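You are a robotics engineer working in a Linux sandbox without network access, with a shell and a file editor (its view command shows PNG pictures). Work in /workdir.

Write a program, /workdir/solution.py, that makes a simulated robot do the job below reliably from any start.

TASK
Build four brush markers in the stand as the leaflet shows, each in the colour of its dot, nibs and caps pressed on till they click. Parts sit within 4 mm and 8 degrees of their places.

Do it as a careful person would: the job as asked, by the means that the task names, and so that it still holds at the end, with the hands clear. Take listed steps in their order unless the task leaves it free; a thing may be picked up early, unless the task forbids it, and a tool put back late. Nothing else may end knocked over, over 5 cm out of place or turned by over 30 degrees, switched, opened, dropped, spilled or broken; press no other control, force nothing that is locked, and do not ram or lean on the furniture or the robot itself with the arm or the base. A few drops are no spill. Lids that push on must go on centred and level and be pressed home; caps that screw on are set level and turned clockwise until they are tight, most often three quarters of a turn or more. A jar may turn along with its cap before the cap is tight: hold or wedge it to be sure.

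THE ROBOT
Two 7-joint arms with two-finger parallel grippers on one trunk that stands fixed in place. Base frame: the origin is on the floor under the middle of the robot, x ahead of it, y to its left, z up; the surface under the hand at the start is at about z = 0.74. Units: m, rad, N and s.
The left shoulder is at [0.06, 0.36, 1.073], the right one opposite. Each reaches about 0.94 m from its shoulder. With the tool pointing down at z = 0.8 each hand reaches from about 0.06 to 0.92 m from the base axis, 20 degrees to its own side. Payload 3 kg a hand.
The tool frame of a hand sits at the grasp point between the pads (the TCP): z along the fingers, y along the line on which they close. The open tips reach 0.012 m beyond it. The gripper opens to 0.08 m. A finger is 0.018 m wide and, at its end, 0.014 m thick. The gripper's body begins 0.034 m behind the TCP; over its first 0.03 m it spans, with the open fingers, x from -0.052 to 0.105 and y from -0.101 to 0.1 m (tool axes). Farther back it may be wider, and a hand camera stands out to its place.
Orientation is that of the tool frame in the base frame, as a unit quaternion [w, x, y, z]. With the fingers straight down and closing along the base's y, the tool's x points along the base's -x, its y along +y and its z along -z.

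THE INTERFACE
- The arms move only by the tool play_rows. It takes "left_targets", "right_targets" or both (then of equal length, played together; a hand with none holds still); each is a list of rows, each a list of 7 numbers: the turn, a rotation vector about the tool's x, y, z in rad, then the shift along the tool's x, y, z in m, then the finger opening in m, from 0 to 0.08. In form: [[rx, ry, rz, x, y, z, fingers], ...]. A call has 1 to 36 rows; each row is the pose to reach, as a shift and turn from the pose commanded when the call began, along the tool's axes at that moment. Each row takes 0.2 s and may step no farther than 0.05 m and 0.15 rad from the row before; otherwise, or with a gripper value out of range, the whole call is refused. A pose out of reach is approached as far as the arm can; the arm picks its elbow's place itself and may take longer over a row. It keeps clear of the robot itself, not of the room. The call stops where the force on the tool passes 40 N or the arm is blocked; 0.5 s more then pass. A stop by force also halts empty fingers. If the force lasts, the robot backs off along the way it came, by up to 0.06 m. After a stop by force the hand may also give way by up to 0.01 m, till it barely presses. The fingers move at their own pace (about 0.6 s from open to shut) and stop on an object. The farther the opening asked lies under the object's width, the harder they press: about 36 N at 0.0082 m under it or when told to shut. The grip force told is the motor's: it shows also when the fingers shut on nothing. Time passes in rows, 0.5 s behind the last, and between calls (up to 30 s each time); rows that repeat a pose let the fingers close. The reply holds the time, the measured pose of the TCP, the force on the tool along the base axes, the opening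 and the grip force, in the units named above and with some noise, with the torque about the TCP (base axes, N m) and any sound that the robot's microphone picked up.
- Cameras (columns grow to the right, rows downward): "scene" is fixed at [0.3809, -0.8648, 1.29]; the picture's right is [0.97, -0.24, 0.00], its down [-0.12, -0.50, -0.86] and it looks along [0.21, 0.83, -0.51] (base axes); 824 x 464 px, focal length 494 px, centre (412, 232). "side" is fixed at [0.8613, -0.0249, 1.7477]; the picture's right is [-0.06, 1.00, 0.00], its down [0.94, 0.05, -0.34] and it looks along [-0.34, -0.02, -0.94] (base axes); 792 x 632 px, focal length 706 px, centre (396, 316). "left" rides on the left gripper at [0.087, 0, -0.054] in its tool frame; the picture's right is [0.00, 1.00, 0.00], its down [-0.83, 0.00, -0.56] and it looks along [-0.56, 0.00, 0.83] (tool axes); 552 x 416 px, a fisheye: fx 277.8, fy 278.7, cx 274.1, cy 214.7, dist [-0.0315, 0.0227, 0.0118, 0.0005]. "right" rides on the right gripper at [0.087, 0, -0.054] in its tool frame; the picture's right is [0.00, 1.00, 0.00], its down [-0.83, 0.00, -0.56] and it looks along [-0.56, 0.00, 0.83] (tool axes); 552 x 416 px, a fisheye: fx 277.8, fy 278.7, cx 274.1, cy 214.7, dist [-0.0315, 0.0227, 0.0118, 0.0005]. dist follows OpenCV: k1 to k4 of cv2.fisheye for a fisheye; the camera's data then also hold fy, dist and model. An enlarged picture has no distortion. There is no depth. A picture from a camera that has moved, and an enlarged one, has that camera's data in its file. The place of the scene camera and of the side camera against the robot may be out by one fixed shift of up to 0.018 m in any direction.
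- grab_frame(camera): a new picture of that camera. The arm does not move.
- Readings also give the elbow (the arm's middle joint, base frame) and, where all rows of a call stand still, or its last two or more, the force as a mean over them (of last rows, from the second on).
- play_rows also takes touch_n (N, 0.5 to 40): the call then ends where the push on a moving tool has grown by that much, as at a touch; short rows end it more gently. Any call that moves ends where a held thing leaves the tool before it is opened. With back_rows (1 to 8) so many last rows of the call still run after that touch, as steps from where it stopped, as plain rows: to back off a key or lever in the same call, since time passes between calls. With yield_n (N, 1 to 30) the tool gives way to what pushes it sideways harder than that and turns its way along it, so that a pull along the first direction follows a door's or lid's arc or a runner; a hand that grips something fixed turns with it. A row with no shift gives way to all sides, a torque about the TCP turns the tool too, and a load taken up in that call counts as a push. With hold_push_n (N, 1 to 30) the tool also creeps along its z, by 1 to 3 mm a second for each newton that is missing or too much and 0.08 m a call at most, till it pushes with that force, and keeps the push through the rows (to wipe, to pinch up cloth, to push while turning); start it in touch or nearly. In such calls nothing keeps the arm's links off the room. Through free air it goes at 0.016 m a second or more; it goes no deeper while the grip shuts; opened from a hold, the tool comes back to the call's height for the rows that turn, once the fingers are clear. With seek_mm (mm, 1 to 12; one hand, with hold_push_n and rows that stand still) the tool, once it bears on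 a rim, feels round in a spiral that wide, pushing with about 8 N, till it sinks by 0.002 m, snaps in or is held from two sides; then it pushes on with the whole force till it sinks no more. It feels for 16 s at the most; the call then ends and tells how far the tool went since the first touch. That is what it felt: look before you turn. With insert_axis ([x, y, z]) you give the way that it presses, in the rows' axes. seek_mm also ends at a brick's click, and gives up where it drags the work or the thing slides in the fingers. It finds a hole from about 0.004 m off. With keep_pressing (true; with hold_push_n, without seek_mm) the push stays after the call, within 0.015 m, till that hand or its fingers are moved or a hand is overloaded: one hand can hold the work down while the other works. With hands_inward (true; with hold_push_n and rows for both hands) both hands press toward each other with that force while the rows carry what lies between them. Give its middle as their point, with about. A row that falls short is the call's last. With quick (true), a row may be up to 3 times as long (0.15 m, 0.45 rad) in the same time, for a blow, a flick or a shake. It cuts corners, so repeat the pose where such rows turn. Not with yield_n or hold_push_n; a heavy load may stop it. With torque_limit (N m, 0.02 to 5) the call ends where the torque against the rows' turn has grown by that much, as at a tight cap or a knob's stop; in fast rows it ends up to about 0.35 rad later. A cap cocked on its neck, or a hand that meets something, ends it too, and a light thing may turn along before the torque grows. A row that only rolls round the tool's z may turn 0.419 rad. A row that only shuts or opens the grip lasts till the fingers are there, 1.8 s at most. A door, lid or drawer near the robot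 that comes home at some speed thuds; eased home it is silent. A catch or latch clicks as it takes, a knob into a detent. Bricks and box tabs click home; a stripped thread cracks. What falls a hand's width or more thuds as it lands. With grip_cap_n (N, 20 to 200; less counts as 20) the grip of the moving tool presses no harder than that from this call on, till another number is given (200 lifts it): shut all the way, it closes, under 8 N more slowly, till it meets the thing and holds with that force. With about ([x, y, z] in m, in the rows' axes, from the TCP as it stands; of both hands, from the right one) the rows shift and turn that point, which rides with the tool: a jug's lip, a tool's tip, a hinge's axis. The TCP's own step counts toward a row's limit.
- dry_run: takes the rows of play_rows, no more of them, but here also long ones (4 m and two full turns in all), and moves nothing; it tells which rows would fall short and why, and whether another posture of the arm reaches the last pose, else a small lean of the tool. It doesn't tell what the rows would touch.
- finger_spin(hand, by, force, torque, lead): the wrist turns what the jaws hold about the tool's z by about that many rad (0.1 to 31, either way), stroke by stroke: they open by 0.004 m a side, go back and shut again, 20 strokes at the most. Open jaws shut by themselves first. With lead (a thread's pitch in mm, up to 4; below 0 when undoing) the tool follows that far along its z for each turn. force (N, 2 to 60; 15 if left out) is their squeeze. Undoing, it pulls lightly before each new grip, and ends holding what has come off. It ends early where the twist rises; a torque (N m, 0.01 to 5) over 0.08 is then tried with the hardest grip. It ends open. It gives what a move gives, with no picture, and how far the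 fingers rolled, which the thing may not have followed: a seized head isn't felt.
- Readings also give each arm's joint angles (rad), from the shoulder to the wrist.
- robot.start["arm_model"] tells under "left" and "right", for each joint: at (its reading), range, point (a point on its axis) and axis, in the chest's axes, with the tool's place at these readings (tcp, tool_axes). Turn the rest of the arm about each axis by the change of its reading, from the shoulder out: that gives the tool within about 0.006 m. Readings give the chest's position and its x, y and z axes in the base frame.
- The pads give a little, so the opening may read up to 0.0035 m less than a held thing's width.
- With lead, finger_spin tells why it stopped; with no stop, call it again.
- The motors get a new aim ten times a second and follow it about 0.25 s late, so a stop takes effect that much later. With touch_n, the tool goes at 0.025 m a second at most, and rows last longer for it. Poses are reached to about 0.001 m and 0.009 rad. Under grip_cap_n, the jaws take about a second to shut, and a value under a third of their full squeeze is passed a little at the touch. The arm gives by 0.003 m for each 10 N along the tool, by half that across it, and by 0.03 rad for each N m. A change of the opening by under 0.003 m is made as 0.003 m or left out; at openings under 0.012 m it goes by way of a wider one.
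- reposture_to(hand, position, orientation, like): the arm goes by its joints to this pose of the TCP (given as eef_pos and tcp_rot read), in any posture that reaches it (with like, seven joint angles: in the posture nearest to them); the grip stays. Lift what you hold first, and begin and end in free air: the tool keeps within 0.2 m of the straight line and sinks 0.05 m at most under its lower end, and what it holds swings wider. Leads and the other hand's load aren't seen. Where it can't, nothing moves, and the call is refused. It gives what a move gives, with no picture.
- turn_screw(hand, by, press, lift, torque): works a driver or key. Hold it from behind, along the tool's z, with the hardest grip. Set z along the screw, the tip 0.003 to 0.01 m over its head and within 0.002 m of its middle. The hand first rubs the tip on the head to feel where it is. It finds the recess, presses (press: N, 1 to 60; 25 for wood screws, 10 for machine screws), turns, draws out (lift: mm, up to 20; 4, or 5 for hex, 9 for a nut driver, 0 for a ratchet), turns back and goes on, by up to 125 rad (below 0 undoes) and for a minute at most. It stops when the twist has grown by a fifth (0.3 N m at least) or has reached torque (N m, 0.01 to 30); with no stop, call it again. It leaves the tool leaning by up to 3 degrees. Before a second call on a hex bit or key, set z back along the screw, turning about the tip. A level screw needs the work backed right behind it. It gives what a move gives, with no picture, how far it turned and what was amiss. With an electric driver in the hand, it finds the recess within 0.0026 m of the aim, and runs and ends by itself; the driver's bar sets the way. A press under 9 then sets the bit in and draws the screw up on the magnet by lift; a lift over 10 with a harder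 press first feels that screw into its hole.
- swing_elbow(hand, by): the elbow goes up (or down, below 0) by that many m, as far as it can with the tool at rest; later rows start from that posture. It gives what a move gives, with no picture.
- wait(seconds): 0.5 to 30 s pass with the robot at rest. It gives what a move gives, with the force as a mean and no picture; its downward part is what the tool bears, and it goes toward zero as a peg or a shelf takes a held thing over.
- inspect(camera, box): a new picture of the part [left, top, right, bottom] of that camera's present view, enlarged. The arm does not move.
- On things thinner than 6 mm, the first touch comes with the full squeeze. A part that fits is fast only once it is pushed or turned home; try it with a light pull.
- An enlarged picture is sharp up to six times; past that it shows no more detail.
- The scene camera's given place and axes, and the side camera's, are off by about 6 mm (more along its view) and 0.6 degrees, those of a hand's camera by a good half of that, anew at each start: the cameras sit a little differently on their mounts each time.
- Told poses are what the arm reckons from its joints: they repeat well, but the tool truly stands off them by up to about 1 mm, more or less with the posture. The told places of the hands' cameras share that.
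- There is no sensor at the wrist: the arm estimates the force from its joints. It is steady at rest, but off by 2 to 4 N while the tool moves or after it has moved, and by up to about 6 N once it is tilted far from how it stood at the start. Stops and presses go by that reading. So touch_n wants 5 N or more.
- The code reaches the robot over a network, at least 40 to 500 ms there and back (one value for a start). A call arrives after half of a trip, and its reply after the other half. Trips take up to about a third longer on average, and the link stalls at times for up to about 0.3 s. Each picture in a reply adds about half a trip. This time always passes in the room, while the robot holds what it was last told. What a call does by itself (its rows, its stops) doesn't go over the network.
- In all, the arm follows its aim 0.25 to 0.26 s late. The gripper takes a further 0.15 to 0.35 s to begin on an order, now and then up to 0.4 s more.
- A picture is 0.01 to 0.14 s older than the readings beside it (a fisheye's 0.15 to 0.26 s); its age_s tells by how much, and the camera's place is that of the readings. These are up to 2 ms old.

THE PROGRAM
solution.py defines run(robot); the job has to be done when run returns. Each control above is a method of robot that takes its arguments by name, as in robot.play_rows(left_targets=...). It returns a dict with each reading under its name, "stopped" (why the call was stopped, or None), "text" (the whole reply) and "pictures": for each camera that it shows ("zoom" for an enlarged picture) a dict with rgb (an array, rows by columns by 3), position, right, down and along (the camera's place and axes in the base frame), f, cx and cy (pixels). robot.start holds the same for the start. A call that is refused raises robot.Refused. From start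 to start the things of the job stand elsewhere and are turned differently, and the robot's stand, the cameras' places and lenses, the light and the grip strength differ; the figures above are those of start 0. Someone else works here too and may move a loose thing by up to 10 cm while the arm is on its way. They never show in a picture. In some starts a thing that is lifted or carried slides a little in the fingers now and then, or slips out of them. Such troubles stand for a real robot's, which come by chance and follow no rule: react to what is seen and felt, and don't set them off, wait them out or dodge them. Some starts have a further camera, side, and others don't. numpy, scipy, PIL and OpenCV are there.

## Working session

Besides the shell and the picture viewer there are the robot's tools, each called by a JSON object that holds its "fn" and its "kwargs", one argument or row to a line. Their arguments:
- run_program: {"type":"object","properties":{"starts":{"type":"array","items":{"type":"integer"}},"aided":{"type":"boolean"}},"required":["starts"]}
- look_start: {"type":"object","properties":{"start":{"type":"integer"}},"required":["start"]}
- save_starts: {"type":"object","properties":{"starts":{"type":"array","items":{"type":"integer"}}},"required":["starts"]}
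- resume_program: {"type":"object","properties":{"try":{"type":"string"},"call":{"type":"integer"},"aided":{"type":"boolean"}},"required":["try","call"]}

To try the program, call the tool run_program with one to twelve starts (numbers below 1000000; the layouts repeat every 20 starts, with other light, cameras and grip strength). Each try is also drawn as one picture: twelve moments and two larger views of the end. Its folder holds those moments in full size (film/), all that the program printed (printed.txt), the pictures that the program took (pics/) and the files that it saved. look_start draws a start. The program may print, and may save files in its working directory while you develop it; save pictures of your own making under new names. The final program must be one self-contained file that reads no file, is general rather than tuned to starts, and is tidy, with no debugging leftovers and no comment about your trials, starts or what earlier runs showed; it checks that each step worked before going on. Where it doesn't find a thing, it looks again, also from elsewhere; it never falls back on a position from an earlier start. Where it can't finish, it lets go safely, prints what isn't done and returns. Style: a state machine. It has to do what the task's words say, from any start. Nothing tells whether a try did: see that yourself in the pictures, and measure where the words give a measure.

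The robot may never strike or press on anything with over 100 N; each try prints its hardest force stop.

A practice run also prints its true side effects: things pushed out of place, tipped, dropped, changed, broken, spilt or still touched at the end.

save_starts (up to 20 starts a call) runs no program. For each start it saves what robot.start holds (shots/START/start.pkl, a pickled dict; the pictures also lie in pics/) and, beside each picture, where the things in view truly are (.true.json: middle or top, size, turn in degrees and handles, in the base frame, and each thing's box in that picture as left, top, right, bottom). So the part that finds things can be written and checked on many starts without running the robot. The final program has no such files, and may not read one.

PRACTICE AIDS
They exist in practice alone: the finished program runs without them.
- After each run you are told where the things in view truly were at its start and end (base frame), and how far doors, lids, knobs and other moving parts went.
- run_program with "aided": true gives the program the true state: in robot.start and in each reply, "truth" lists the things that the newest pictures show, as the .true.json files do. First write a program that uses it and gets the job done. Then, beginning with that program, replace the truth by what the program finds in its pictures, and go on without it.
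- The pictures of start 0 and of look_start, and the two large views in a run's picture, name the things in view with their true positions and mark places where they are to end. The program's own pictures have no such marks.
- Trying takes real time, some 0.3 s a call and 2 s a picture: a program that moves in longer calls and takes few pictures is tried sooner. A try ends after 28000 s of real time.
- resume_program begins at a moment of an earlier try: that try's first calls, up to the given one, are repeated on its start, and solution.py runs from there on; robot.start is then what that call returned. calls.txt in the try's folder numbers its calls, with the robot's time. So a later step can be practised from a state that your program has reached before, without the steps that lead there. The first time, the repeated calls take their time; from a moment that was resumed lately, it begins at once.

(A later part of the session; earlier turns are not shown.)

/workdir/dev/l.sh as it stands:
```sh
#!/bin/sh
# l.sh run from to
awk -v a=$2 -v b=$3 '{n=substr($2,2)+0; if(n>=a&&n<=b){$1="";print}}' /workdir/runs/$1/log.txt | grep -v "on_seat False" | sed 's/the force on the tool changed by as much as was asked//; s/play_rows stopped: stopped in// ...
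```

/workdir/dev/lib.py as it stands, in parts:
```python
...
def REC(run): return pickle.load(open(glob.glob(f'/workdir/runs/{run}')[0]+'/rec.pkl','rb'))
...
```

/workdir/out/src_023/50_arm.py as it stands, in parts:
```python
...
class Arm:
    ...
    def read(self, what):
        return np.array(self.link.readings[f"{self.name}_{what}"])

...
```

{"fn": "run_program", "kwargs": {
  "starts": [22,58,4,94,99,85],
  "aided": true
}}

```text
start 22: the program ran to its end; ended at 985 s after 561 calls; force stops 0; side effects: none; picture: runs/023_start22/film.png
truly, at the start (base frame, m): pink marker barrel middle [0.406, 0.318, 0.77], turned 90.0 degrees; pink ink cartridge middle [0.55, 0.249, 0.8], turned 90.0 degrees; yellow marker barrel middle [0.406, 0.208, 0.77], turned 90.0 degrees; yellow ink cartridge middle [0.55, 0.381, 0.8], turned 90.0 degrees; teal marker barrel middle [0.406, 0.373, 0.77], turned 90.0 degrees; teal ink cartridge middle [0.55, 0.205, 0.8], turned 90.0 degrees; purple marker barrel middle [0.406, 0.263, 0.77], turned 90.0 degrees; purple ink cartridge middle [0.55, 0.337, 0.8], turned 90.0 degrees; pink brush nib middle [0.308, -0.225, 0.76], turned 105.0 degrees; pink marker cap middle [0.554, -0.019, 0.763], turned 98.0 degrees; yellow brush nib middle [0.587, -0.238, 0.76], turned 23.0 degrees; yellow marker cap middle [0.314, -0.108, 0.763], turned 29.0 degrees; teal brush nib middle [0.373, -0.322, 0.761], turned 124.0 degrees; teal marker cap middle [0.563, -0.148, 0.763], turned 179.0 degrees; purple brush nib middle [0.646, -0.323, 0.749], turned 157.0 degrees; purple marker cap middle [0.338, -0.306, 0.763], turned -11.0 degrees
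truly, at the end (base frame, m): pink marker barrel middle [0.498, 0.108, 0.803], turned 105.0 degrees; pink ink cartridge middle [0.498, 0.108, 0.816], turned 91.0 degrees; yellow marker barrel middle [0.498, 0.05, 0.803], turned 103.0 degrees; yellow ink cartridge middle [0.498, 0.05, 0.816], turned 95.0 degrees; teal marker barrel middle [0.498, -0.009, 0.803], turned 105.0 degrees; teal ink cartridge middle [0.498, -0.01, 0.816], turned 105.0 degrees; purple marker barrel middle [0.497, -0.067, 0.803], turned 105.0 degrees; purple ink cartridge middle [0.497, -0.067, 0.816], turned 91.0 degrees; pink brush nib middle [0.498, 0.108, 0.862], turned -164.0 degrees; pink marker cap middle [0.498, 0.108, 0.864], turned 156.0 degrees; yellow brush nib middle [0.498, 0.05, 0.862], turned -166.0 degrees; yellow marker cap middle [0.498, 0.05, 0.864], turned -157.0 degrees; teal brush nib middle [0.498, -0.009, 0.862], turned -156.0 degrees; teal marker cap middle [0.498, -0.009, 0.864], turned 135.0 degrees; purple brush nib middle [0.497, -0.067, 0.862], turned 45.0 degrees; purple marker cap middle [0.497, -0.067, 0.864], turned 168.0 degrees
The pink marker is built.
The yellow marker is built.
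The teal marker is built.
The purple marker is built.

start 58: the program ran to its end; ended at 1044 s after 535 calls; force stops 0; side effects: none; picture: runs/023_start58/film.png
truly, at the start (base frame, m): pink marker barrel middle [0.456, 0.268, 0.77], turned 90.0 degrees; pink ink cartridge middle [0.6, 0.199, 0.8], turned 90.0 degrees; yellow marker barrel middle [0.456, 0.158, 0.77], turned 90.0 degrees; yellow ink cartridge middle [0.6, 0.331, 0.8], turned 90.0 degrees; teal marker barrel middle [0.456, 0.323, 0.77], turned 90.0 degrees; teal ink cartridge middle [0.6, 0.155, 0.8], turned 90.0 degrees; purple marker barrel middle [0.456, 0.213, 0.77], turned 90.0 degrees; purple ink cartridge middle [0.6, 0.287, 0.8], turned 90.0 degrees; pink brush nib middle [0.69, -0.194, 0.748], turned -7.0 degrees; pink marker cap middle [0.435, -0.349, 0.763], turned 57.0 degrees; yellow brush nib middle [0.409, -0.235, 0.76], turned -54.0 degrees; yellow marker cap middle [0.364, -0.196, 0.763], turned -151.0 degrees; teal brush nib middle [0.391, -0.35, 0.761], turned -24.0 degrees; teal marker cap middle [0.655, -0.201, 0.763], turned -152.0 degrees; purple brush nib middle [0.507, -0.205, 0.76], turned 102.0 degrees; purple marker cap middle [0.624, -0.075, 0.763], turned 41.0 degrees
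truly, at the end (base frame, m): pink marker barrel middle [0.548, 0.057, 0.803], turned 102.0 degrees; pink ink cartridge middle [0.548, 0.058, 0.816], turned 90.0 degrees; yellow marker barrel middle [0.548, -0.001, 0.803], turned 104.0 degrees; yellow ink cartridge middle [0.548, -0.001, 0.816], turned 102.0 degrees; teal marker barrel middle [0.548, -0.059, 0.803], turned 101.0 degrees; teal ink cartridge middle [0.549, -0.059, 0.816], turned 105.0 degrees; purple marker barrel middle [0.549, -0.116, 0.803], turned 104.0 degrees; purple ink cartridge middle [0.549, -0.117, 0.816], turned 86.0 degrees; pink brush nib middle [0.548, 0.057, 0.862], turned -79.0 degrees; pink marker cap middle [0.548, 0.057, 0.864], turned 165.0 degrees; yellow brush nib middle [0.548, -0.001, 0.862], turned -164.0 degrees; yellow marker cap middle [0.548, -0.001, 0.864], turned 170.0 degrees; teal brush nib middle [0.548, -0.059, 0.862], turned 159.0 degrees; teal marker cap middle [0.548, -0.059, 0.864], turned 100.0 degrees; purple brush nib middle [0.549, -0.116, 0.862], turned -165.0 degrees; purple marker cap middle [0.549, -0.116, 0.864], turned 165.0 degrees
The pink marker is built.
The yellow marker is built.
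The teal marker is built.
The purple marker is built.

start 4: the program ran to its end; ended at 1044 s after 571 calls; force stops 0; side effects: none; picture: runs/023_start4/film.png
truly, at the start (base frame, m): pink marker barrel middle [0.406, 0.219, 0.77], turned 90.0 degrees; pink ink cartridge middle [0.55, 0.149, 0.8], turned 90.0 degrees; yellow marker barrel middle [0.406, 0.109, 0.77], turned 90.0 degrees; yellow ink cartridge middle [0.55, 0.281, 0.8], turned 90.0 degrees; teal marker barrel middle [0.406, 0.274, 0.77], turned 90.0 degrees; teal ink cartridge middle [0.55, 0.105, 0.8], turned 90.0 degrees; purple marker barrel middle [0.406, 0.164, 0.77], turned 90.0 degrees; purple ink cartridge middle [0.55, 0.237, 0.8], turned 90.0 degrees; pink brush nib middle [0.369, -0.007, 0.76], turned 164.0 degrees; pink marker cap middle [0.475, -0.581, 0.751], turned 91.0 degrees; yellow brush nib middle [0.617, -0.424, 0.761], turned -70.0 degrees; yellow marker cap middle [0.333, -0.286, 0.763], turned -8.0 degrees; teal brush nib middle [0.475, -0.248, 0.761], turned 59.0 degrees; teal marker cap middle [0.596, -0.242, 0.763], turned -159.0 degrees; purple brush nib middle [0.391, -0.366, 0.761], turned 65.0 degrees; purple marker cap middle [0.575, -0.397, 0.763], turned 125.0 degrees
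truly, at the end (base frame, m): pink marker barrel middle [0.499, 0.008, 0.803], turned 101.0 degrees; pink ink cartridge middle [0.499, 0.008, 0.816], turned 93.0 degrees; yellow marker barrel middle [0.498, -0.051, 0.803], turned 103.0 degrees; yellow ink cartridge middle [0.499, -0.051, 0.816], turned 93.0 degrees; teal marker barrel middle [0.498, -0.109, 0.803], turned 103.0 degrees; teal ink cartridge middle [0.498, -0.109, 0.816], turned 103.0 degrees; purple marker barrel middle [0.499, -0.167, 0.803], turned 104.0 degrees; purple ink cartridge middle [0.498, -0.167, 0.816], turned 95.0 degrees; pink brush nib middle [0.499, 0.008, 0.862], turned -155.0 degrees; pink marker cap middle [0.499, 0.008, 0.864], turned -71.0 degrees; yellow brush nib middle [0.498, -0.051, 0.862], turned 165.0 degrees; yellow marker cap middle [0.498, -0.051, 0.864], turned 179.0 degrees; teal brush nib middle [0.498, -0.109, 0.862], turned 179.0 degrees; teal marker cap middle [0.498, -0.109, 0.864], turned 133.0 degrees; purple brush nib middle [0.499, -0.167, 0.862], turned 105.0 degrees; purple marker cap middle [0.499, -0.167, 0.864], turned -165.0 degrees
The pink marker is built.
The yellow marker is built.
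The teal marker is built.
The purple marker is built.

start 94: the program ran to its end; ended at 1038 s after 591 calls; force stops 0; side effects: none; picture: runs/023_start94/film.png
truly, at the start (base frame, m): pink marker barrel middle [0.606, 0.369, 0.77], turned 90.0 degrees; pink ink cartridge middle [0.75, 0.299, 0.8], turned 90.0 degrees; yellow marker barrel middle [0.606, 0.259, 0.77], turned 90.0 degrees; yellow ink cartridge middle [0.75, 0.431, 0.8], turned 90.0 degrees; teal marker barrel middle [0.606, 0.424, 0.77], turned 90.0 degrees; teal ink cartridge middle [0.75, 0.255, 0.8], turned 90.0 degrees; purple marker barrel middle [0.606, 0.314, 0.77], turned 90.0 degrees; purple ink cartridge middle [0.75, 0.387, 0.8], turned 90.0 degrees; pink brush nib middle [0.523, -0.063, 0.761], turned 176.0 degrees; pink marker cap middle [0.909, -0.127, 0.751], turned 142.0 degrees; yellow brush nib middle [0.675, -0.17, 0.76], turned -149.0 degrees; yellow marker cap middle [0.845, 0.025, 0.751], turned 6.0 degrees; teal brush nib middle [0.786, -0.222, 0.761], turned 89.0 degrees; teal marker cap middle [0.525, 0.024, 0.763], turned -79.0 degrees; purple brush nib middle [0.584, -0.287, 0.761], turned -15.0 degrees; purple marker cap middle [0.784, -0.291, 0.763], turned -40.0 degrees
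truly, at the end (base frame, m): pink marker barrel middle [0.698, 0.158, 0.803], turned 15.0 degrees; pink ink cartridge middle [0.699, 0.158, 0.816], turned 91.0 degrees; yellow marker barrel middle [0.699, 0.099, 0.803], turned 106.0 degrees; yellow ink cartridge middle [0.699, 0.099, 0.816], turned 89.0 degrees; teal marker barrel middle [0.698, 0.041, 0.803], turned 104.0 degrees; teal ink cartridge middle [0.699, 0.04, 0.816], turned 104.0 degrees; purple marker barrel middle [0.698, -0.017, 0.803], turned 107.0 degrees; purple ink cartridge middle [0.698, -0.017, 0.816], turned 96.0 degrees; pink brush nib middle [0.698, 0.158, 0.862], turned -150.0 degrees; pink marker cap middle [0.698, 0.158, 0.864], turned 15.0 degrees; yellow brush nib middle [0.699, 0.099, 0.862], turned 165.0 degrees; yellow marker cap middle [0.699, 0.099, 0.864], turned 85.0 degrees; teal brush nib middle [0.698, 0.041, 0.862], turned 165.0 degrees; teal marker cap middle [0.698, 0.041, 0.864], turned 104.0 degrees; purple brush nib middle [0.698, -0.017, 0.862], turned -28.0 degrees; purple marker cap middle [0.698, -0.017, 0.864], turned 58.0 degrees
The pink marker is built.
The yellow marker is built.
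The teal marker is built.
The purple marker is built.

start 99: the program ran to its end; ended at 988 s after 568 calls; force stops 0; side effects: none; picture: runs/023_start99/film.png
truly, at the start (base frame, m): pink marker barrel middle [0.506, 0.369, 0.77], turned 90.0 degrees; pink ink cartridge middle [0.65, 0.299, 0.8], turned 90.0 degrees; yellow marker barrel middle [0.506, 0.259, 0.77], turned 90.0 degrees; yellow ink cartridge middle [0.65, 0.431, 0.8], turned 90.0 degrees; teal marker barrel middle [0.506, 0.424, 0.77], turned 90.0 degrees; teal ink cartridge middle [0.65, 0.255, 0.8], turned 90.0 degrees; purple marker barrel middle [0.506, 0.314, 0.77], turned 90.0 degrees; purple ink cartridge middle [0.65, 0.387, 0.8], turned 90.0 degrees; pink brush nib middle [0.438, -0.273, 0.76], turned -47.0 degrees; pink marker cap middle [0.428, -0.007, 0.763], turned 111.0 degrees; yellow brush nib middle [0.685, -0.13, 0.76], turned -100.0 degrees; yellow marker cap middle [0.455, -0.157, 0.763], turned 9.0 degrees; teal brush nib middle [0.67, -0.244, 0.761], turned 61.0 degrees; teal marker cap middle [0.574, -0.139, 0.763], turned 4.0 degrees; purple brush nib middle [0.56, -0.066, 0.76], turned -129.0 degrees; purple marker cap middle [0.684, -0.09, 0.763], turned -14.0 degrees
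truly, at the end (base frame, m): pink marker barrel middle [0.598, 0.158, 0.803], turned 105.0 degrees; pink ink cartridge middle [0.598, 0.158, 0.816], turned 91.0 degrees; yellow marker barrel middle [0.598, 0.1, 0.803], turned 104.0 degrees; yellow ink cartridge middle [0.598, 0.099, 0.816], turned 97.0 degrees; teal marker barrel middle [0.598, 0.042, 0.803], turned 105.0 degrees; teal ink cartridge middle [0.598, 0.042, 0.816], turned 103.0 degrees; purple marker barrel middle [0.598, -0.016, 0.803], turned 105.0 degrees; purple ink cartridge middle [0.598, -0.016, 0.816], turned 84.0 degrees; pink brush nib middle [0.598, 0.158, 0.862], turned -166.0 degrees; pink marker cap middle [0.598, 0.158, 0.864], turned -158.0 degrees; yellow brush nib middle [0.598, 0.1, 0.862], turned -165.0 degrees; yellow marker cap middle [0.598, 0.1, 0.864], turned -139.0 degrees; teal brush nib middle [0.598, 0.042, 0.862], turned -178.0 degrees; teal marker cap middle [0.598, 0.042, 0.864], turned -17.0 degrees; purple brush nib middle [0.598, -0.016, 0.862], turned -77.0 degrees; purple marker cap middle [0.598, -0.016, 0.864], turned -165.0 degrees
The pink marker is built.
The yellow marker is built.
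The teal marker is built.
The purple marker is built.

start 85: the program ran to its end; ended at 1208 s after 551 calls; force stops 0; side effects: none; picture: runs/023_start85/film.png
truly, at the start (base frame, m): pink marker barrel middle [0.556, 0.418, 0.77], turned 90.0 degrees; pink ink cartridge middle [0.7, 0.349, 0.8], turned 90.0 degrees; yellow marker barrel middle [0.556, 0.308, 0.77], turned 90.0 degrees; yellow ink cartridge middle [0.7, 0.481, 0.8], turned 90.0 degrees; teal marker barrel middle [0.556, 0.473, 0.77], turned 90.0 degrees; teal ink cartridge middle [0.7, 0.305, 0.8], turned 90.0 degrees; purple marker barrel middle [0.556, 0.363, 0.77], turned 90.0 degrees; purple ink cartridge middle [0.7, 0.437, 0.8], turned 90.0 degrees; pink brush nib middle [0.725, -0.05, 0.76], turned -68.0 degrees; pink marker cap middle [0.704, 0.021, 0.763], turned -70.0 degrees; yellow brush nib middle [0.72, -0.175, 0.76], turned -52.0 degrees; yellow marker cap middle [0.57, 0.043, 0.763], turned 41.0 degrees; teal brush nib middle [0.512, -0.225, 0.761], turned 54.0 degrees; teal marker cap middle [0.565, 0.15, 0.763], turned -77.0 degrees; purple brush nib middle [0.619, -0.12, 0.761], turned 56.0 degrees; purple marker cap middle [0.455, -0.075, 0.763], turned 140.0 degrees
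truly, at the end (base frame, m): pink marker barrel middle [0.649, 0.206, 0.803], turned 102.0 degrees; pink ink cartridge middle [0.649, 0.207, 0.816], turned 90.0 degrees; yellow marker barrel middle [0.648, 0.149, 0.803], turned 93.0 degrees; yellow ink cartridge middle [0.649, 0.149, 0.816], turned 93.0 degrees; teal marker barrel middle [0.648, 0.091, 0.803], turned 101.0 degrees; teal ink cartridge middle [0.648, 0.09, 0.816], turned 97.0 degrees; purple marker barrel middle [0.648, 0.034, 0.803], turned 105.0 degrees; purple ink cartridge middle [0.647, 0.034, 0.816], turned 87.0 degrees; pink brush nib middle [0.649, 0.206, 0.862], turned 5.0 degrees; pink marker cap middle [0.649, 0.206, 0.864], turned -165.0 degrees; yellow brush nib middle [0.648, 0.149, 0.862], turned -135.0 degrees; yellow marker cap middle [0.648, 0.149, 0.864], turned -135.0 degrees; teal brush nib middle [0.648, 0.091, 0.862], turned 148.0 degrees; teal marker cap middle [0.648, 0.091, 0.864], turned -17.0 degrees; purple brush nib middle [0.648, 0.034, 0.862], turned 165.0 degrees; purple marker cap middle [0.648, 0.034, 0.864], turned 137.0 degrees
The pink marker is built.
The yellow marker is built.
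The teal marker is built.
The purple marker is built.
```

```bash
cd /workdir && python3 dev/s.py 023 | cut -c1-420
```

```text
== 023_start4 1043.5 #571 END real 1431 cpu 89 snaps 8 14-23N ref 10 
   #16  stop ; #35  stop ; #68 pi.nib SQUARE; #86 pi.nib LAY_DOWN; #225 ye.car NOROUTE; #313 te.nib LAY_DOWN; #390 pi.nib NOROUTE; #430 pu.cap stop ; #452 te.cap LAY_DOWN; #452 te.cap NOROUTE; #503 ye.cap NOROUTE; #533 pi.cap LAY_DOWN
== 023_start22 984.7 #561 END real 1391 cpu 97 snaps 8 10-19N ref 7 
   #16  stop ; #34  stop ; #66 pu.nib stop ; #68 pu.nib REC:the fingers met something on the way down; #70 pu.nib SHOVE; #77 pu.nib SHOVE; #90 pu.nib LAY_DOWN; #159 ye.bar stop ; #195 pu.car NOROUTE; #384 pi.nib LAY_DOWN; #431 pu.cap NOROUTE; #443 pu.cap stop ; #465 te.cap LAY_DOWN
== 023_start58 1043.5 #535 END real 1527 cpu 127 snaps 8 11-18N ref 3 #486seat0.54 #488seat0.58
   #16  stop ; #34  stop ; #60 pi.nib SHOVE; #77 pi.nib LAY_DOWN; #279 pu.nib stop ; #291 te.nib HINDRANCE; #301 pi.cap LAY_DOWN; #318 te.nib NOROUTE; #329 te.nib stop ; #406 pu.cap LAY_DOWN; #433 pu.cap stop ; #490 ye.cap stop ; #523 pi.cap stop 
== 023_start85 1207.4 #551 END real 1622 cpu 88 snaps 8 11-21N ref 8 
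   #28  stop ; #45  stop ; #77 ye.cap SQUARE; #94 ye.cap LAY_DOWN; #370 pi.nib REC:it was gone when the hand got there; #370 pi.nib SEARCH; #438 te.cap LAY_DOWN; #514 pi.cap LAY_DOWN
== 023_start94 1038.2 #591 END real 1459 cpu 107 snaps 8 10-19N ref 7 
   #28  stop ; #46  stop ; #82 ye.cap LAY_DOWN; #99 pi.cap SQUARE; #118 pi.cap LAY_DOWN; #201 pi.bar stop ; #201 pi.bar REC:the left arm was stopped (stopped in row 3 (l; #211 pi.bar LAY_DOWN; #367 te.nib LAY_DOWN; #504 te.cap stop ; #504 te.cap REC:the right arm was stopped (stopped (right han
== 023_start99 988.2 #568 END real 1486 cpu 145 snaps 8 11-18N ref 4 
   #16  stop ; #33  stop ; #58 pu.nib SHOVE; #71 pu.nib SQUARE; #91 pu.nib LAY_DOWN; #107 pu.bar stop ; #107 pu.bar REC:the left arm was stopped (stopped in row 5 (l; #140 te.bar stop thud; #140 te.bar REC:the left arm was stopped (stopped in row 4 (l; #302 pu.nib REC:it was gone when the hand got there; #302 pu.nib SEARCH; #312 pu.nib LAY_DOWN; #373 ye.nib HINDRANCE; #383 pu.cap LAY_DOWN; #496 te.cap stop 
```

View /workdir/runs/023_start85/film.png

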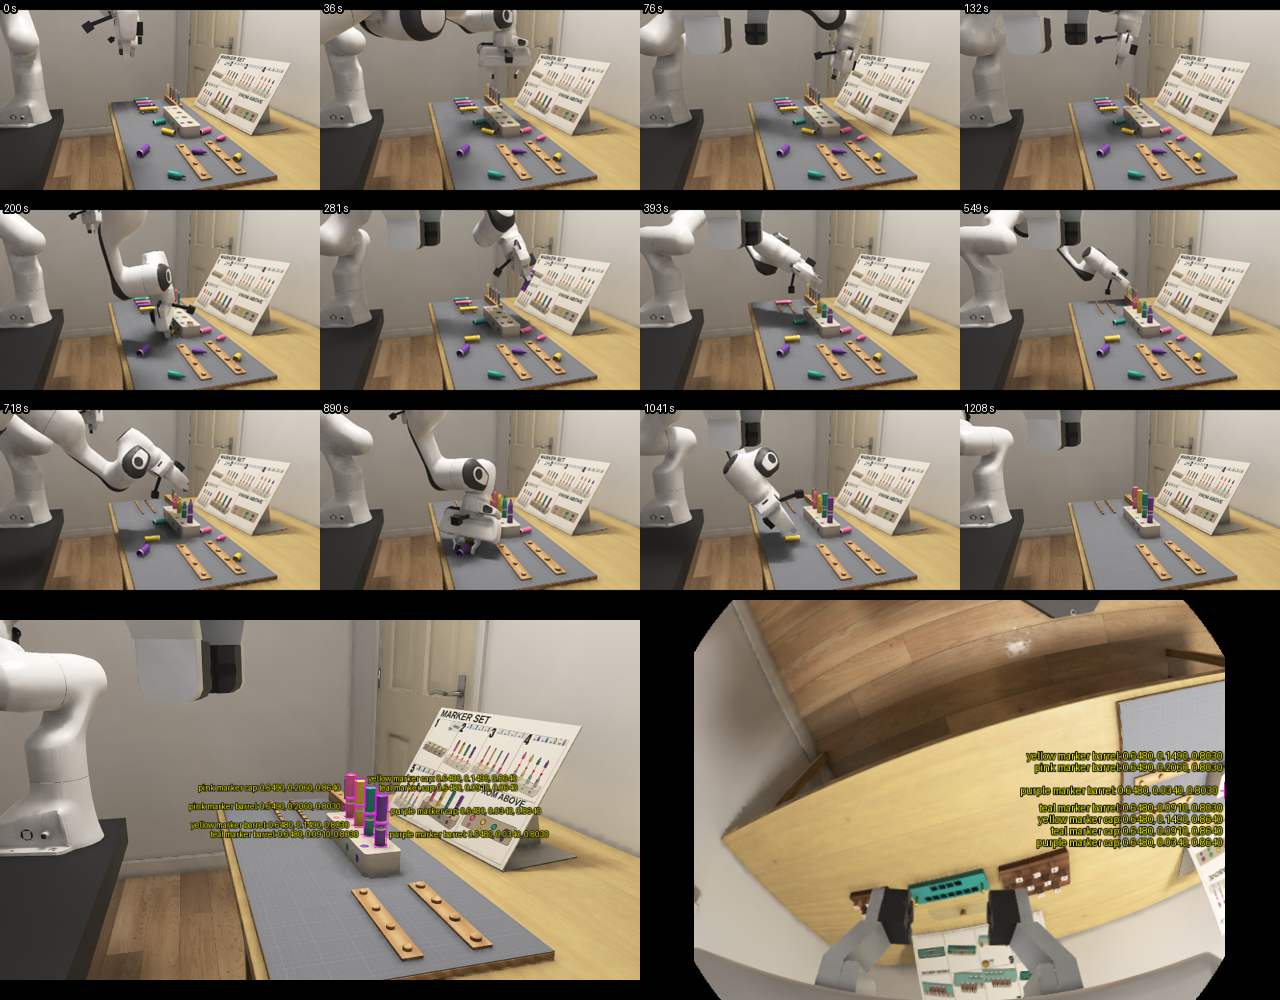

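```bash
cd /workdir && cat > dev/q3.py <<'E'
exec(open('dev/lib.py').read())
for run,n in (('023_start94',201),('023_start94',504),('023_start99',107),('023_start99',140)):
    c,k,r=REC(run)[1][n-1]; h='left' if 'left' in r['stopped'] else 'right'
    print(run,n,c,r['stopped'][:150],np.round(r[h+'_eef_pos'],3),r[h+'_opening'],r.get('heard'))
E
python3 dev/q3.py; sh dev/l.sh 023_start99 103 110 | fold -w 240 | head -4;  sh dev/l.sh 023_start99 136 143 | fold -w 240 | head -4; sh dev/l.sh 023_start94 197 204 | fold -w 240 | head -4; sh dev/l.sh 023_start94 500 506 | fold -w 240 | head -4
```

```text
023_start94 201 play_rows stopped in row 3 (left hand): the held thing left the tool; the commanded pose is now the measured one [0.613 0.367 0.873] 0.0 None
023_start94 504 reposture_to stopped (right hand): the held thing left the tool; the commanded pose is now the measured one [0.33  0.56  1.113] 0.02 None
023_start99 107 play_rows stopped in row 5 (left hand): the held thing left the tool; the commanded pose is now the measured one [0.509 0.314 0.812] 0.0 None
023_start99 140 play_rows stopped in row 4 (left hand): the held thing left the tool; the commanded pose is now the measured one [0.509 0.424 0.92 ] 0.0 thud
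 #104 confirm True pu.bar98 vs truth [-0.8, -0.2, 0.7] 0deg| #104 REACH_DOWN| #105 sink short 0.0 F [1.6, -1.2, -1.2]| #105 GRASP| #107  row 5 (left hand): the held thing left the tool; the commanded pose is now the heard: None F [2.5, -1.1
, -3.9]| #107 RECOVER purple barrel the left arm was stopped (stopped in row 5 (left hand): the held thing left the tool; the commanded pose is now the measur| #108 LOCATE| #108 route l up 0.00 down 0.00 dq 0.6| #110 l saw pi.bar99 ye.bar97
 te.cap65 pu.bar97 vs truth [-0.4, -0.3, 1.7] 0deg| #110 CHOOSE| #110 APPROACH|
 #136 confirm True te.bar98 vs truth [-0.7, -0.8, 0.7] 0deg| #136 REACH_DOWN| #137 sink short 0.0 F [2.6, -1.4, -2.9]| #137 GRASP| #139 left got tilt 50.0 st 47.0 bite 12.0 y -0.0 open 0.0187 q [0.2, 0.6, -0.3, 2.0, 0.1, 1.3, -0.2]| #139 CA
RRY| #139 route l up 0.12 down 0.09 dq 1.9| #140  row 4 (left hand): the held thing left the tool; the commanded pose is now the heard: thud F [2.7, -0.6, -4.4]| #140 RECOVER teal barrel the left arm was stopped (stopped in row 4 (left hand
): the held thing left the tool; the commanded pose is now the measured| #141 LOCATE| #141 route l up 0.00 down 0.00 dq 0.7| #143 l saw pi.bar98 te.bar98 vs truth [-0.1, -0.8, 0.7] 0deg| #143 CHOOSE| #143 APPROACH|
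 #197 confirm True pi.bar98 vs truth [0.2, -2.2, 0.9] 0deg| #197 REACH_DOWN| #198 sink short 0.0 F [-1.4, -0.5, -0.1]| #198 GRASP| #200 left got tilt 50.0 st 50.0 bite 12.0 y -0.0 open 0.0185 q [0.2, 0.8, -0.3, 1.5, 0.2, 1.5, -0.1]| #200 CA
RRY| #200 route l up 0.06 down 0.15 dq 2.0| #201  row 3 (left hand): the held thing left the tool; the commanded pose is now the heard: None F [-1.5, 0.0, 1.8]| #201 RECOVER pink barrel the left arm was stopped (stopped in row 3 (left hand)
: the held thing left the tool; the commanded pose is now the measured| #202 LOCATE| #202 route l up 0.00 down 0.00 dq 0.8| #204 l saw pi.bar97 vs truth [-0.3, -0.5, 1.5] -1deg| #204 CHOOSE| #204 APPROACH|
 #501 right got tilt 50.0 st 29.0 bite 9.0 y 0.0 open 0.0202 q [1.1, 0.6, -0.5, 2.0, -2.0, 0.1, -0.6]| #501 CARRY| #501 route r up 0.00 down 0.15 dq 1.9| #502 refused reposture_to| #503 refused reposture_to| #504 reposture_to stopped: stopp
ed (right hand): the held thing left the tool; the commanded pose is now the measured heard: None F [-2.0, -0.3, -1.0| #504 RECOVER teal cap the right arm was stopped (stopped (right hand): the held thing left the tool; the commanded pose i
s now the measured one)| #505 LOCATE| #505 route r up 0.00 down 0.00 dq 2.1|
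```

```bash
cd /workdir && sed -n 1,45p src/10_geometry.py && cat src/20_kit.py && sed -n '130,$p' src/60_plan.py; cat dev/build.sh
```

```text
"""Builds four brush markers in their stand: barrels, cartridges, nibs, caps.

The hand cameras are calibrated on the stand, whose height is felt with a light
touch. Parts are found by colour and measured by their outlines. A lying part
is taken with the hand leaning toward its lower end, so that a quarter turn of
the hand stands it upright and leaves the camera looking at the joint from the
side. A part that can't be taken that way is first laid down on a free patch of
the board; one that is hemmed in is turned or pushed till there is room for it.

The states of Builder, in their usual order:
    find_stand, calibrate, survey, list_jobs;
    for each part: next_part, locate, choose, approach, reach_down, grasp,
        carry, align, insert, press, release, check, tick_off;
    finish.
A state whose step didn't work raises Setback, and recover picks where to go on.
"""
from collections import Counter, namedtuple
from contextlib import suppress
from functools import cached_property, lru_cache, partial
from itertools import accumulate, permutations, product

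import cv2
import numpy as np
from scipy.spatial.transform import Rotation

# ---------------------------------------------------------------- geometry

X, Y, Z = np.eye(3)
MM = 0.001


def norm(v):
    return np.linalg.norm(v, axis=-1)


def unit(v):
    return v / np.maximum(norm(v), 1e-12)[..., None]


def ramp(value, zero, one):
    return np.clip((value - zero) / (one - zero), 0, 1)


def turn(axis, degrees):
    return Rotation.from_rotvec(axis * np.radians(degrees)).as_matrix()
# ----------------------------------------------------------------- the kit

class Shape:
    """A turned part, given in mm. Stations run along its axis, from the end that goes down.

    outline: (station, radius) pairs     bands: the stations of its white rings
    seat: its lower end over the stand   stroke: how far it slides in or on
    grips: the stations to hold it by    drop: how far it may sink home by itself
    """

    def __init__(self, name, outline, bands, seat, stroke, grips, drop):
        self.name = name
        self.stations, self.radii = np.array(outline, float).T * MM
        self.bands = np.array(bands, float).reshape(-1, 2) * MM
        self.grips = np.array(grips) * MM
        self.seat, self.stroke, self.drop = seat * MM, stroke * MM, drop * MM
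        self.clicks = not drop
        self.length = self.stations[-1]
        self.radius = self.radii.max()
        along = steps(0, self.length, MM)
        self.balance = np.average(along, weights=self.radius_at(along) ** 2)
        self.reversible = np.allclose(self.radii, self.radii[::-1])

    def radius_at(self, station):
        return np.interp(station, self.stations, self.radii)


BARREL = Shape("barrel", [(0, 8.2), (1.6, 9.8), (78, 9.8), (78.01, 6.87), (85, 6.87), (86, 6.2)],
               bands=[(66, 70), (72, 73)], seat=-36, stroke=36, grips=(50, 47, 60, 70), drop=26)
CARTRIDGE = Shape("cartridge", [(0, 3.9), (1, 4.9), (87, 4.9), (88, 3.9)],
                  bands=[(4, 8), (80, 84)], seat=-24, stroke=74, grips=(78, 68, 58), drop=40)
NIB = Shape("nib", [(0, 8.6), (24, 8.6), (27.1, 7.7), (36, 3.55), (36.01, 3.05), (40, 2.8),
                    (44, 1.7), (47, 0.3)], bands=[], seat=42, stroke=22, grips=(20, 23), drop=0)
CAP = Shape("cap", [(0, 10.5), (50, 10.5), (51, 9.5)],
            bands=[(1, 5)], seat=42, stroke=47, grips=(29, 36, 22), drop=0)
SHAPES = (BARREL, CARTRIDGE, NIB, CAP)

Part = namedtuple("Part", "shape colour")

# Hue and how far it may stray (degrees); the saturation that a part shows at least, and by how
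# much that falls for each degree of hue, which tells yellow from wood; brightness against white.
Paint = namedtuple("Paint", "hue stray least fall brightness")
COLOURS = {"pink": Paint(345, 26, 0.3, 0, 1.2), "yellow": Paint(53, 16, 0.48, 0.01, 1.2),
           "teal": Paint(168, 32, 0.33, 0, 0.77), "purple": Paint(282, 37, 0.33, 0, 0.82)}

# The stand's frame: origin on its top amid the holes, y along them, dots on the -x side.
HOLES = np.outer([-1.5, -0.5, 0.5, 1.5], Y) * 58 * MM
HOLE_RADIUS = 11.4 * MM
DOT_RADIUS = 8 * MM
TOP_DOTS = HOLES - 30 * MM * X
FRONT_DOTS = HOLES - 43 * MM * X - 22.4 * MM * Z
SLOTS = np.array([(52, 185 + 44 * i, -40) for i in range(5)]) * MM
BOARD_TOP = -44 * MM
TABLE_TOP = -56 * MM
TOPS = (0, -18 * MM, BOARD_TOP, TABLE_TOP)      # of the stand, the holder, the board and the table

# The board and what is built onto it, as blocks in the stand's frame (mm).
STAND = ((-43, 27), (-125, 125), (-44, 0))
MARKERS = ((-20, 20), (-107, 107), (0, 105))
TABLE = ((-2000, 2000), (-2000, 2000), (-300, -56))
BOARD = ((-248, 121), (-400, 400), (-100, -44))
HOLDER = ((37, 67), (165, 381), (-44, -18))
RAILS = [((x - 4, x + 4), (166, 384), (-44, -36)) for x in (-123, -68)]
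CHOCKS = [((x - 4, x + 4), (y + side * 10.5, y + side * 14), (-36, -28))
          for x in (-123, -68) for y in range(189, 355, 55) for side in (-1, 1)]
STRIPS = [((x - 15, x + 15), (-372, -172), (-44, -40)) for x in (-68, 32)]
PEGS = [((x - r, x + r), (y - r, y + r), (-40, -31))
        for x, r in ((-68, 6), (32, 7)) for y in range(-355, -189, 55)]
NEXT_WORKPLACE = ((45, 500), (-1500, -525), (-56, 10))
FIXTURES = [TABLE, BOARD, STAND, HOLDER, *RAILS, *CHOCKS, *STRIPS, *PEGS, NEXT_WORKPLACE]
LEAFLET_WIDTH, LEAFLET_HEIGHT, LEAFLET_LEAN = 415, 305, 30


class Body:
    """A shape somewhere in space: its lower end and the direction to its top."""

    def __init__(self, shape, foot, axis):
        self.shape = shape
        self.foot = np.array(foot, float)
        self.axis = unit(np.array(axis, float))

    @classmethod
    def around(cls, shape, middle, axis):
        return cls(shape, middle - unit(axis) * shape.length / 2, axis)

    @property
    def middle(self):
        return self.at(self.shape.length / 2)

    @property
    def upright(self):
        return abs(self.axis[2]) > 0.9

    def at(self, station):
        return self.foot + np.multiply.outer(station, self.axis)

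    def moved(self, frame):
        return Body(self.shape, frame(self.foot), frame.R @ self.axis)

    def shifted(self, by):
        return Body(self.shape, self.foot + by, self.axis)

    def turned(self, hinge, degrees):
        return Body.around(self.shape, self.middle, turn(hinge, degrees) @ self.axis)

    def flipped(self):
        """The body end for end, with its colour where it was: a cap's band changes sides."""
        shift = CAP.bands[0, 1] * (self.shape is CAP)
        return Body.around(self.shape, self.middle + shift * self.axis, -self.axis)

    def facing(self, way):
        """The same body; where its ends are alike, with the one that points that way as its top."""
        return self.flipped() if self.shape.reversible and self.axis @ way < 0 else self

    def motion_to(self, other):
        """The motion with the least turn that brings this body into the other's place."""
        R = turn_onto(self.axis, other.axis)
        return Frame(other.foot - R @ self.foot, R)

    def apart(self, other):
        """How far the ends of the two bodies are from each other at most."""
        ends = np.array([0, self.shape.length])
        return norm(self.at(ends) - other.at(ends)).max()

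    def rings(self, stations, count=16):
        radii = self.shape.radius_at(stations)
        return self.at(stations)[:, None] + np.multiply.outer(radii, spokes(self.axis, count))

    def surface(self):
        return self.rings(steps(0, self.shape.length, 6 * MM), 12).reshape(-1, 3)

    def distance(self, points):
        offset = points - self.foot
        station = offset @ self.axis
        side = np.sqrt(abs((offset ** 2).sum(-1) - station ** 2)) - self.shape.radius_at(station)
        end = np.maximum(-station, station - self.shape.length)
        return (np.hypot(np.maximum(side, 0), np.maximum(end, 0))
                + np.minimum(np.maximum(side, end), 0))

    def hides(self, eye, points):
        """Whether the body lies between the eye and each of the points."""
        back = unit(eye - points)
        nearest = ((self.middle - points) * back).sum(-1)
        reach = np.maximum(nearest[:, None] + steps(-0.04, 0.04, 2 * MM), 0)
        return self.distance(points[:, None] + back[:, None] * reach[..., None]).min(1) < -0.2 * MM

    def contour(self, eye, finest=0, others=()):
        """Where its colour is seen to end: points, tangents, outward directions, glare.

        Glare is where a face is seen so flat that it may look white. Left out are the borders
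        of stripes narrower than finest, and outlines that overlap this or the other bodies.
        """
        shape, axis, pitch = self.shape, self.axis, 2 * MM
        height = (eye - self.foot) @ axis
        toward = eye - self.at(height)
        span = max(norm(toward), 1e-6)
        toward = toward / span
        side = np.cross(axis, toward)
        stations = np.r_[0, shape.stations, shape.length]
        radii = np.r_[0, shape.radii, 0]
        faces = unit(np.stack([np.diff(stations), -np.diff(radii)], 1))

        def circle(radius):
            angles = steps(-np.pi, np.pi, 0.75 * pitch / radius)[:-1]
            return np.outer(np.cos(angles), toward) + np.outer(np.sin(angles), side)

        def facing(points, normals):
            return (unit(eye - points) * normals).sum(1, keepdims=True)

        def distinct(station):
            widths = abs(np.r_[0, shape.bands.ravel()] - station)
            return (widths * span / norm(eye - self.at(station)) < finest).sum() < 2

        def piece(points, tangents, outward, glare=0.0):
            return np.stack(np.broadcast_arrays(points, tangents, outward, glare), 1)

        def flanks(i, outward, upward):
            cosine = (radii[i] - (height - stations[i]) * upward / max(outward, 1e-6)) / span
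            if stations[i + 1] - stations[i] > 2.5 * MM and abs(cosine) < 1:
                along = steps(stations[i] + MM, stations[i + 1] - MM, pitch)
                for low, high in shape.bands:
                    along = along[(along < low - MM) | (along > high + MM)]
                for sign in (-1, 1):
                    radial = cosine * toward + sign * np.sqrt(1 - cosine ** 2) * side
                    yield piece(self.at(along) + np.outer(shape.radius_at(along), radial),
                                outward * axis - upward * radial, outward * radial + upward * axis)

        def rims(i, outward, upward):
            convex = i and faces[i - 1, 0] * upward > faces[i - 1, 1] * outward
            if convex and radii[i] > MM:
                radials = circle(radii[i])
                points = self.at(stations[i]) + radii[i] * radials
                below, above = (face[0] * radials + face[1] * axis for face in faces[i - 1:i + 1])
                low, high = facing(points, below), facing(points, above)
                end = low * (i == 1)
                plain = (low * high < 0) & (distinct(stations[i]) | (end >= 0.25))
                outward = unit(below * abs(high) + above * abs(low))
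                glare = (0 < end) & (end < 0.25)
                yield piece(points, np.cross(axis, radials), outward, glare)[plain[:, 0]]

        def border(station, sign):
            radials = circle(shape.radius)
            points = self.at(station) + shape.radius * radials
            front = (facing(points, radials)[:, 0] > 0.35) & distinct(station)
            return piece(points, np.cross(axis, radials), sign * axis)[front]

        outline = np.vstack([line for i, face in enumerate(faces)
                             for lines in (flanks, rims) for line in lines(i, *face)])
        beyond = eye + 3 * (outline[:, 0] + 0.5 * MM * outline[:, 2] - eye)
        free = ~np.any([body.hides(eye, beyond) for body in (self, *others)], 0)
        borders = [border(*edge) for band in shape.bands for edge in zip(band, (1, -1))]
        points, tangents, outward, glare = np.vstack([outline[free], *borders]).swapaxes(0, 1)
        return points, tangents, outward, glare[:, :1]


                             [BOARD_TOP + shape.radius]).reshape(-1, 3))
    abreast = np.clip(scene.stand.local(arm.shoulder)[1], -0.16, 0.08)
    handy = scene.stand([-0.15, abreast, BOARD_TOP])
    for spot in sorted(spots, key=lambda spot: norm(spot - handy)
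                       + (room(spot) < shape.length / 2 + 0.025)):
        for azimuth in (0, 180, 30, -30, 150, -150, 60, -60, 120, -120):
            body = Body.around(shape, spot, scene.stand.R @ direction(azimuth))
            if room(body.surface()) < 0.012:
                continue
            move = placing(arm, held, body, [Z], steps(MM, 11 * MM, MM), HOVER, solids)
            if move and direct_grasp(arms, scene, part, body):
                return body, move
    return None


def any_grasps(arm, body, solids, least_bite=0.6, skew=0):
    shape = body.shape
    middle = shape.stations[shape.radii == shape.radius].mean()
    shares = np.array([1, 1.16, 0.84] if skew else [1, 1.4, 0.6, 1.7, 0.3])
    return grasps(arm, body, solids, ANY_TILT, middle * shares, least_bite, skew)


def plan_grasp(arms, scene, part, least_bite=0.6):
    """A direct grasp, else one from which the part can be laid down better, else None."""
    body, solids = scene.loose[part], scene.solids(part) + scene.bumps
    ends = [body, body.flipped()][:1 + part.shape.reversible]
    for body in sorted(ends, key=lambda body: -body.axis[2]):
        if plan := direct_grasp(arms, scene, part, body):
            return plan
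    by_its_ends = part.shape is CAP and abs(body.axis[2]) < 0.1
    for skew, arm in product((0, 90)[:1 + by_its_ends], arms):
        for held, move in any_grasps(arm, body, solids, least_bite, skew):
            if laying(arm, arms, scene, part, held):
                return arm, held, move
    return None


def plan_squaring(arms, scene, part):
    """A grasp askew, which turns the part to where the hand has room for it, or None."""
    body, solids = scene.loose[part], scene.solids(part) + scene.bumps
    for skew, arm in product((25, -25, 40, -40, 55, -55), arms):
        for held, move in any_grasps(arm, body, solids, skew=skew):
            return arm, held, move
    return None


def has_room(arms, body, solids):
    return any(any(any_grasps(arm, body, solids)) for arm in arms)


def hindrance(arms, scene, part, others):
    """One of the other parts that keeps the hand from this one and can be taken itself, or None."""
    body = scene.loose[part]
    for other in others:
        neighbour = scene.loose.get(other)
        if neighbour and neighbour.distance(body.surface()).min() < 0.03 + 0.08 * neighbour.upright:
            solids = [solid for solid in scene.solids(part) if solid is not neighbour]
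            if has_room(arms, body, solids) and plan_grasp(arms, scene, other):
                return other
    return None


def pushes(arm, body, way, solids):
    """Moves that set the shut fingers down where they can push a body by that way."""
    heading = unit(way)
    azimuth = np.degrees(np.arctan2(way[1], way[0]))
    outward = direction(arm.bearing(body.middle) - 90)
    for lean, yaw, share in product((0, 25, 50), either_way(180, 90, 45, 135), (0.4, 0.15, 0.8)):
        R = turn(outward, lean) @ hand_axes(azimuth + yaw, 0)
        tips = np.vstack(arm.shell(0)[0][:2]) @ R.T
        station = share * body.shape.length
        over = Frame(body.at(station) - tips[tips[:, 2] < tips[:, 2].min() + MM].mean(0), R)
        back = ((over.p + tips) @ heading).max() - (body.surface() @ heading).min() + 3 * MM
        for height in steps(-3 * MM, 0.55 * body.shape.radius_at(station), 2 * MM):
            start = over.shifted(height * Z - back * heading)
            stroke = [start.shifted(done * way) for done in steps(0, 1, 0.1)]
            if (sinks_clear(arm, start, 0, [*solids, body])
                    and all(arm.is_clear(pose, 0, solids) for pose in stroke)):
                if (posture := arm.posture(start, solids, HOVER)) is not None:
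                    yield Move(start, 0.0, posture)
                break


def plan_shove(arms, scene, part):
    """A push that leaves room to take a part that is hemmed in: (arm, move, way), or None."""
    body = scene.loose[part]
    solids, surface = nearby(scene.solids(part), body.middle), body.surface()
    for angles, length in product(((0, 180, 90, 270), (30, 150, 210, 330, 60, 120, 240, 300)),
                                  (0.02, 0.035, 0.055, 0.09, 0.14)):
        for heading in (turn(Z, angle) @ square_to(Z, body.axis + MM * X) for angle in angles):
            way = length * heading
            swept = (surface + np.outer(steps(0, 1, 0.1), way)[:, None]).reshape(-1, 3)
            beyond = body.middle + way + 0.015 * heading
            falls = scene.floor(body.middle) - scene.floor(beyond) > 6 * MM
            if falls or any(solid.distance(swept).min() < min(solid.distance(surface).min(), 0) - MM
                            for solid in solids):
                continue
            for arm in arms:
                move = next(pushes(arm, body, way, solids), None)
                if move and has_room([arm], body.shifted(way - 4 * MM * heading), solids):
                    return arm, move, way
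    return None

#!/bin/sh
# build.sh [dev]: concatenates src into solution.py
cd /workdir; cat src/*.py > solution.py; [ "$1" = dev ] && cat dev/wrap.py $2 >> solution.py; python3 -c "import ast;ast.parse(open('solution.py').read())"; wc -l solution.py
```

```bash
cd /workdir && sh dev/build.sh && grep -n "truth\|open(\|pickle\|print(" solution.py; python3 -m pyflakes solution.py 2>&1 | head; awk 'length>100' solution.py; diff -r src out/src_023 && cp solution.py out/final_024.py && md5sum solution.py
```

```text
2045 solution.py
805:    def in_the_open(self, part, eye):
1602:            if subject and not self.scene.in_the_open(subject, eye):
2038:            print(f"Not done: the {colour} marker lacks its {', '.join(missing)}." if missing
2041:            print(f"Trouble: {complaint}.")
python3.13: No module named pyflakes
1c3104073cc35f203ae722b723631754  solution.py
```

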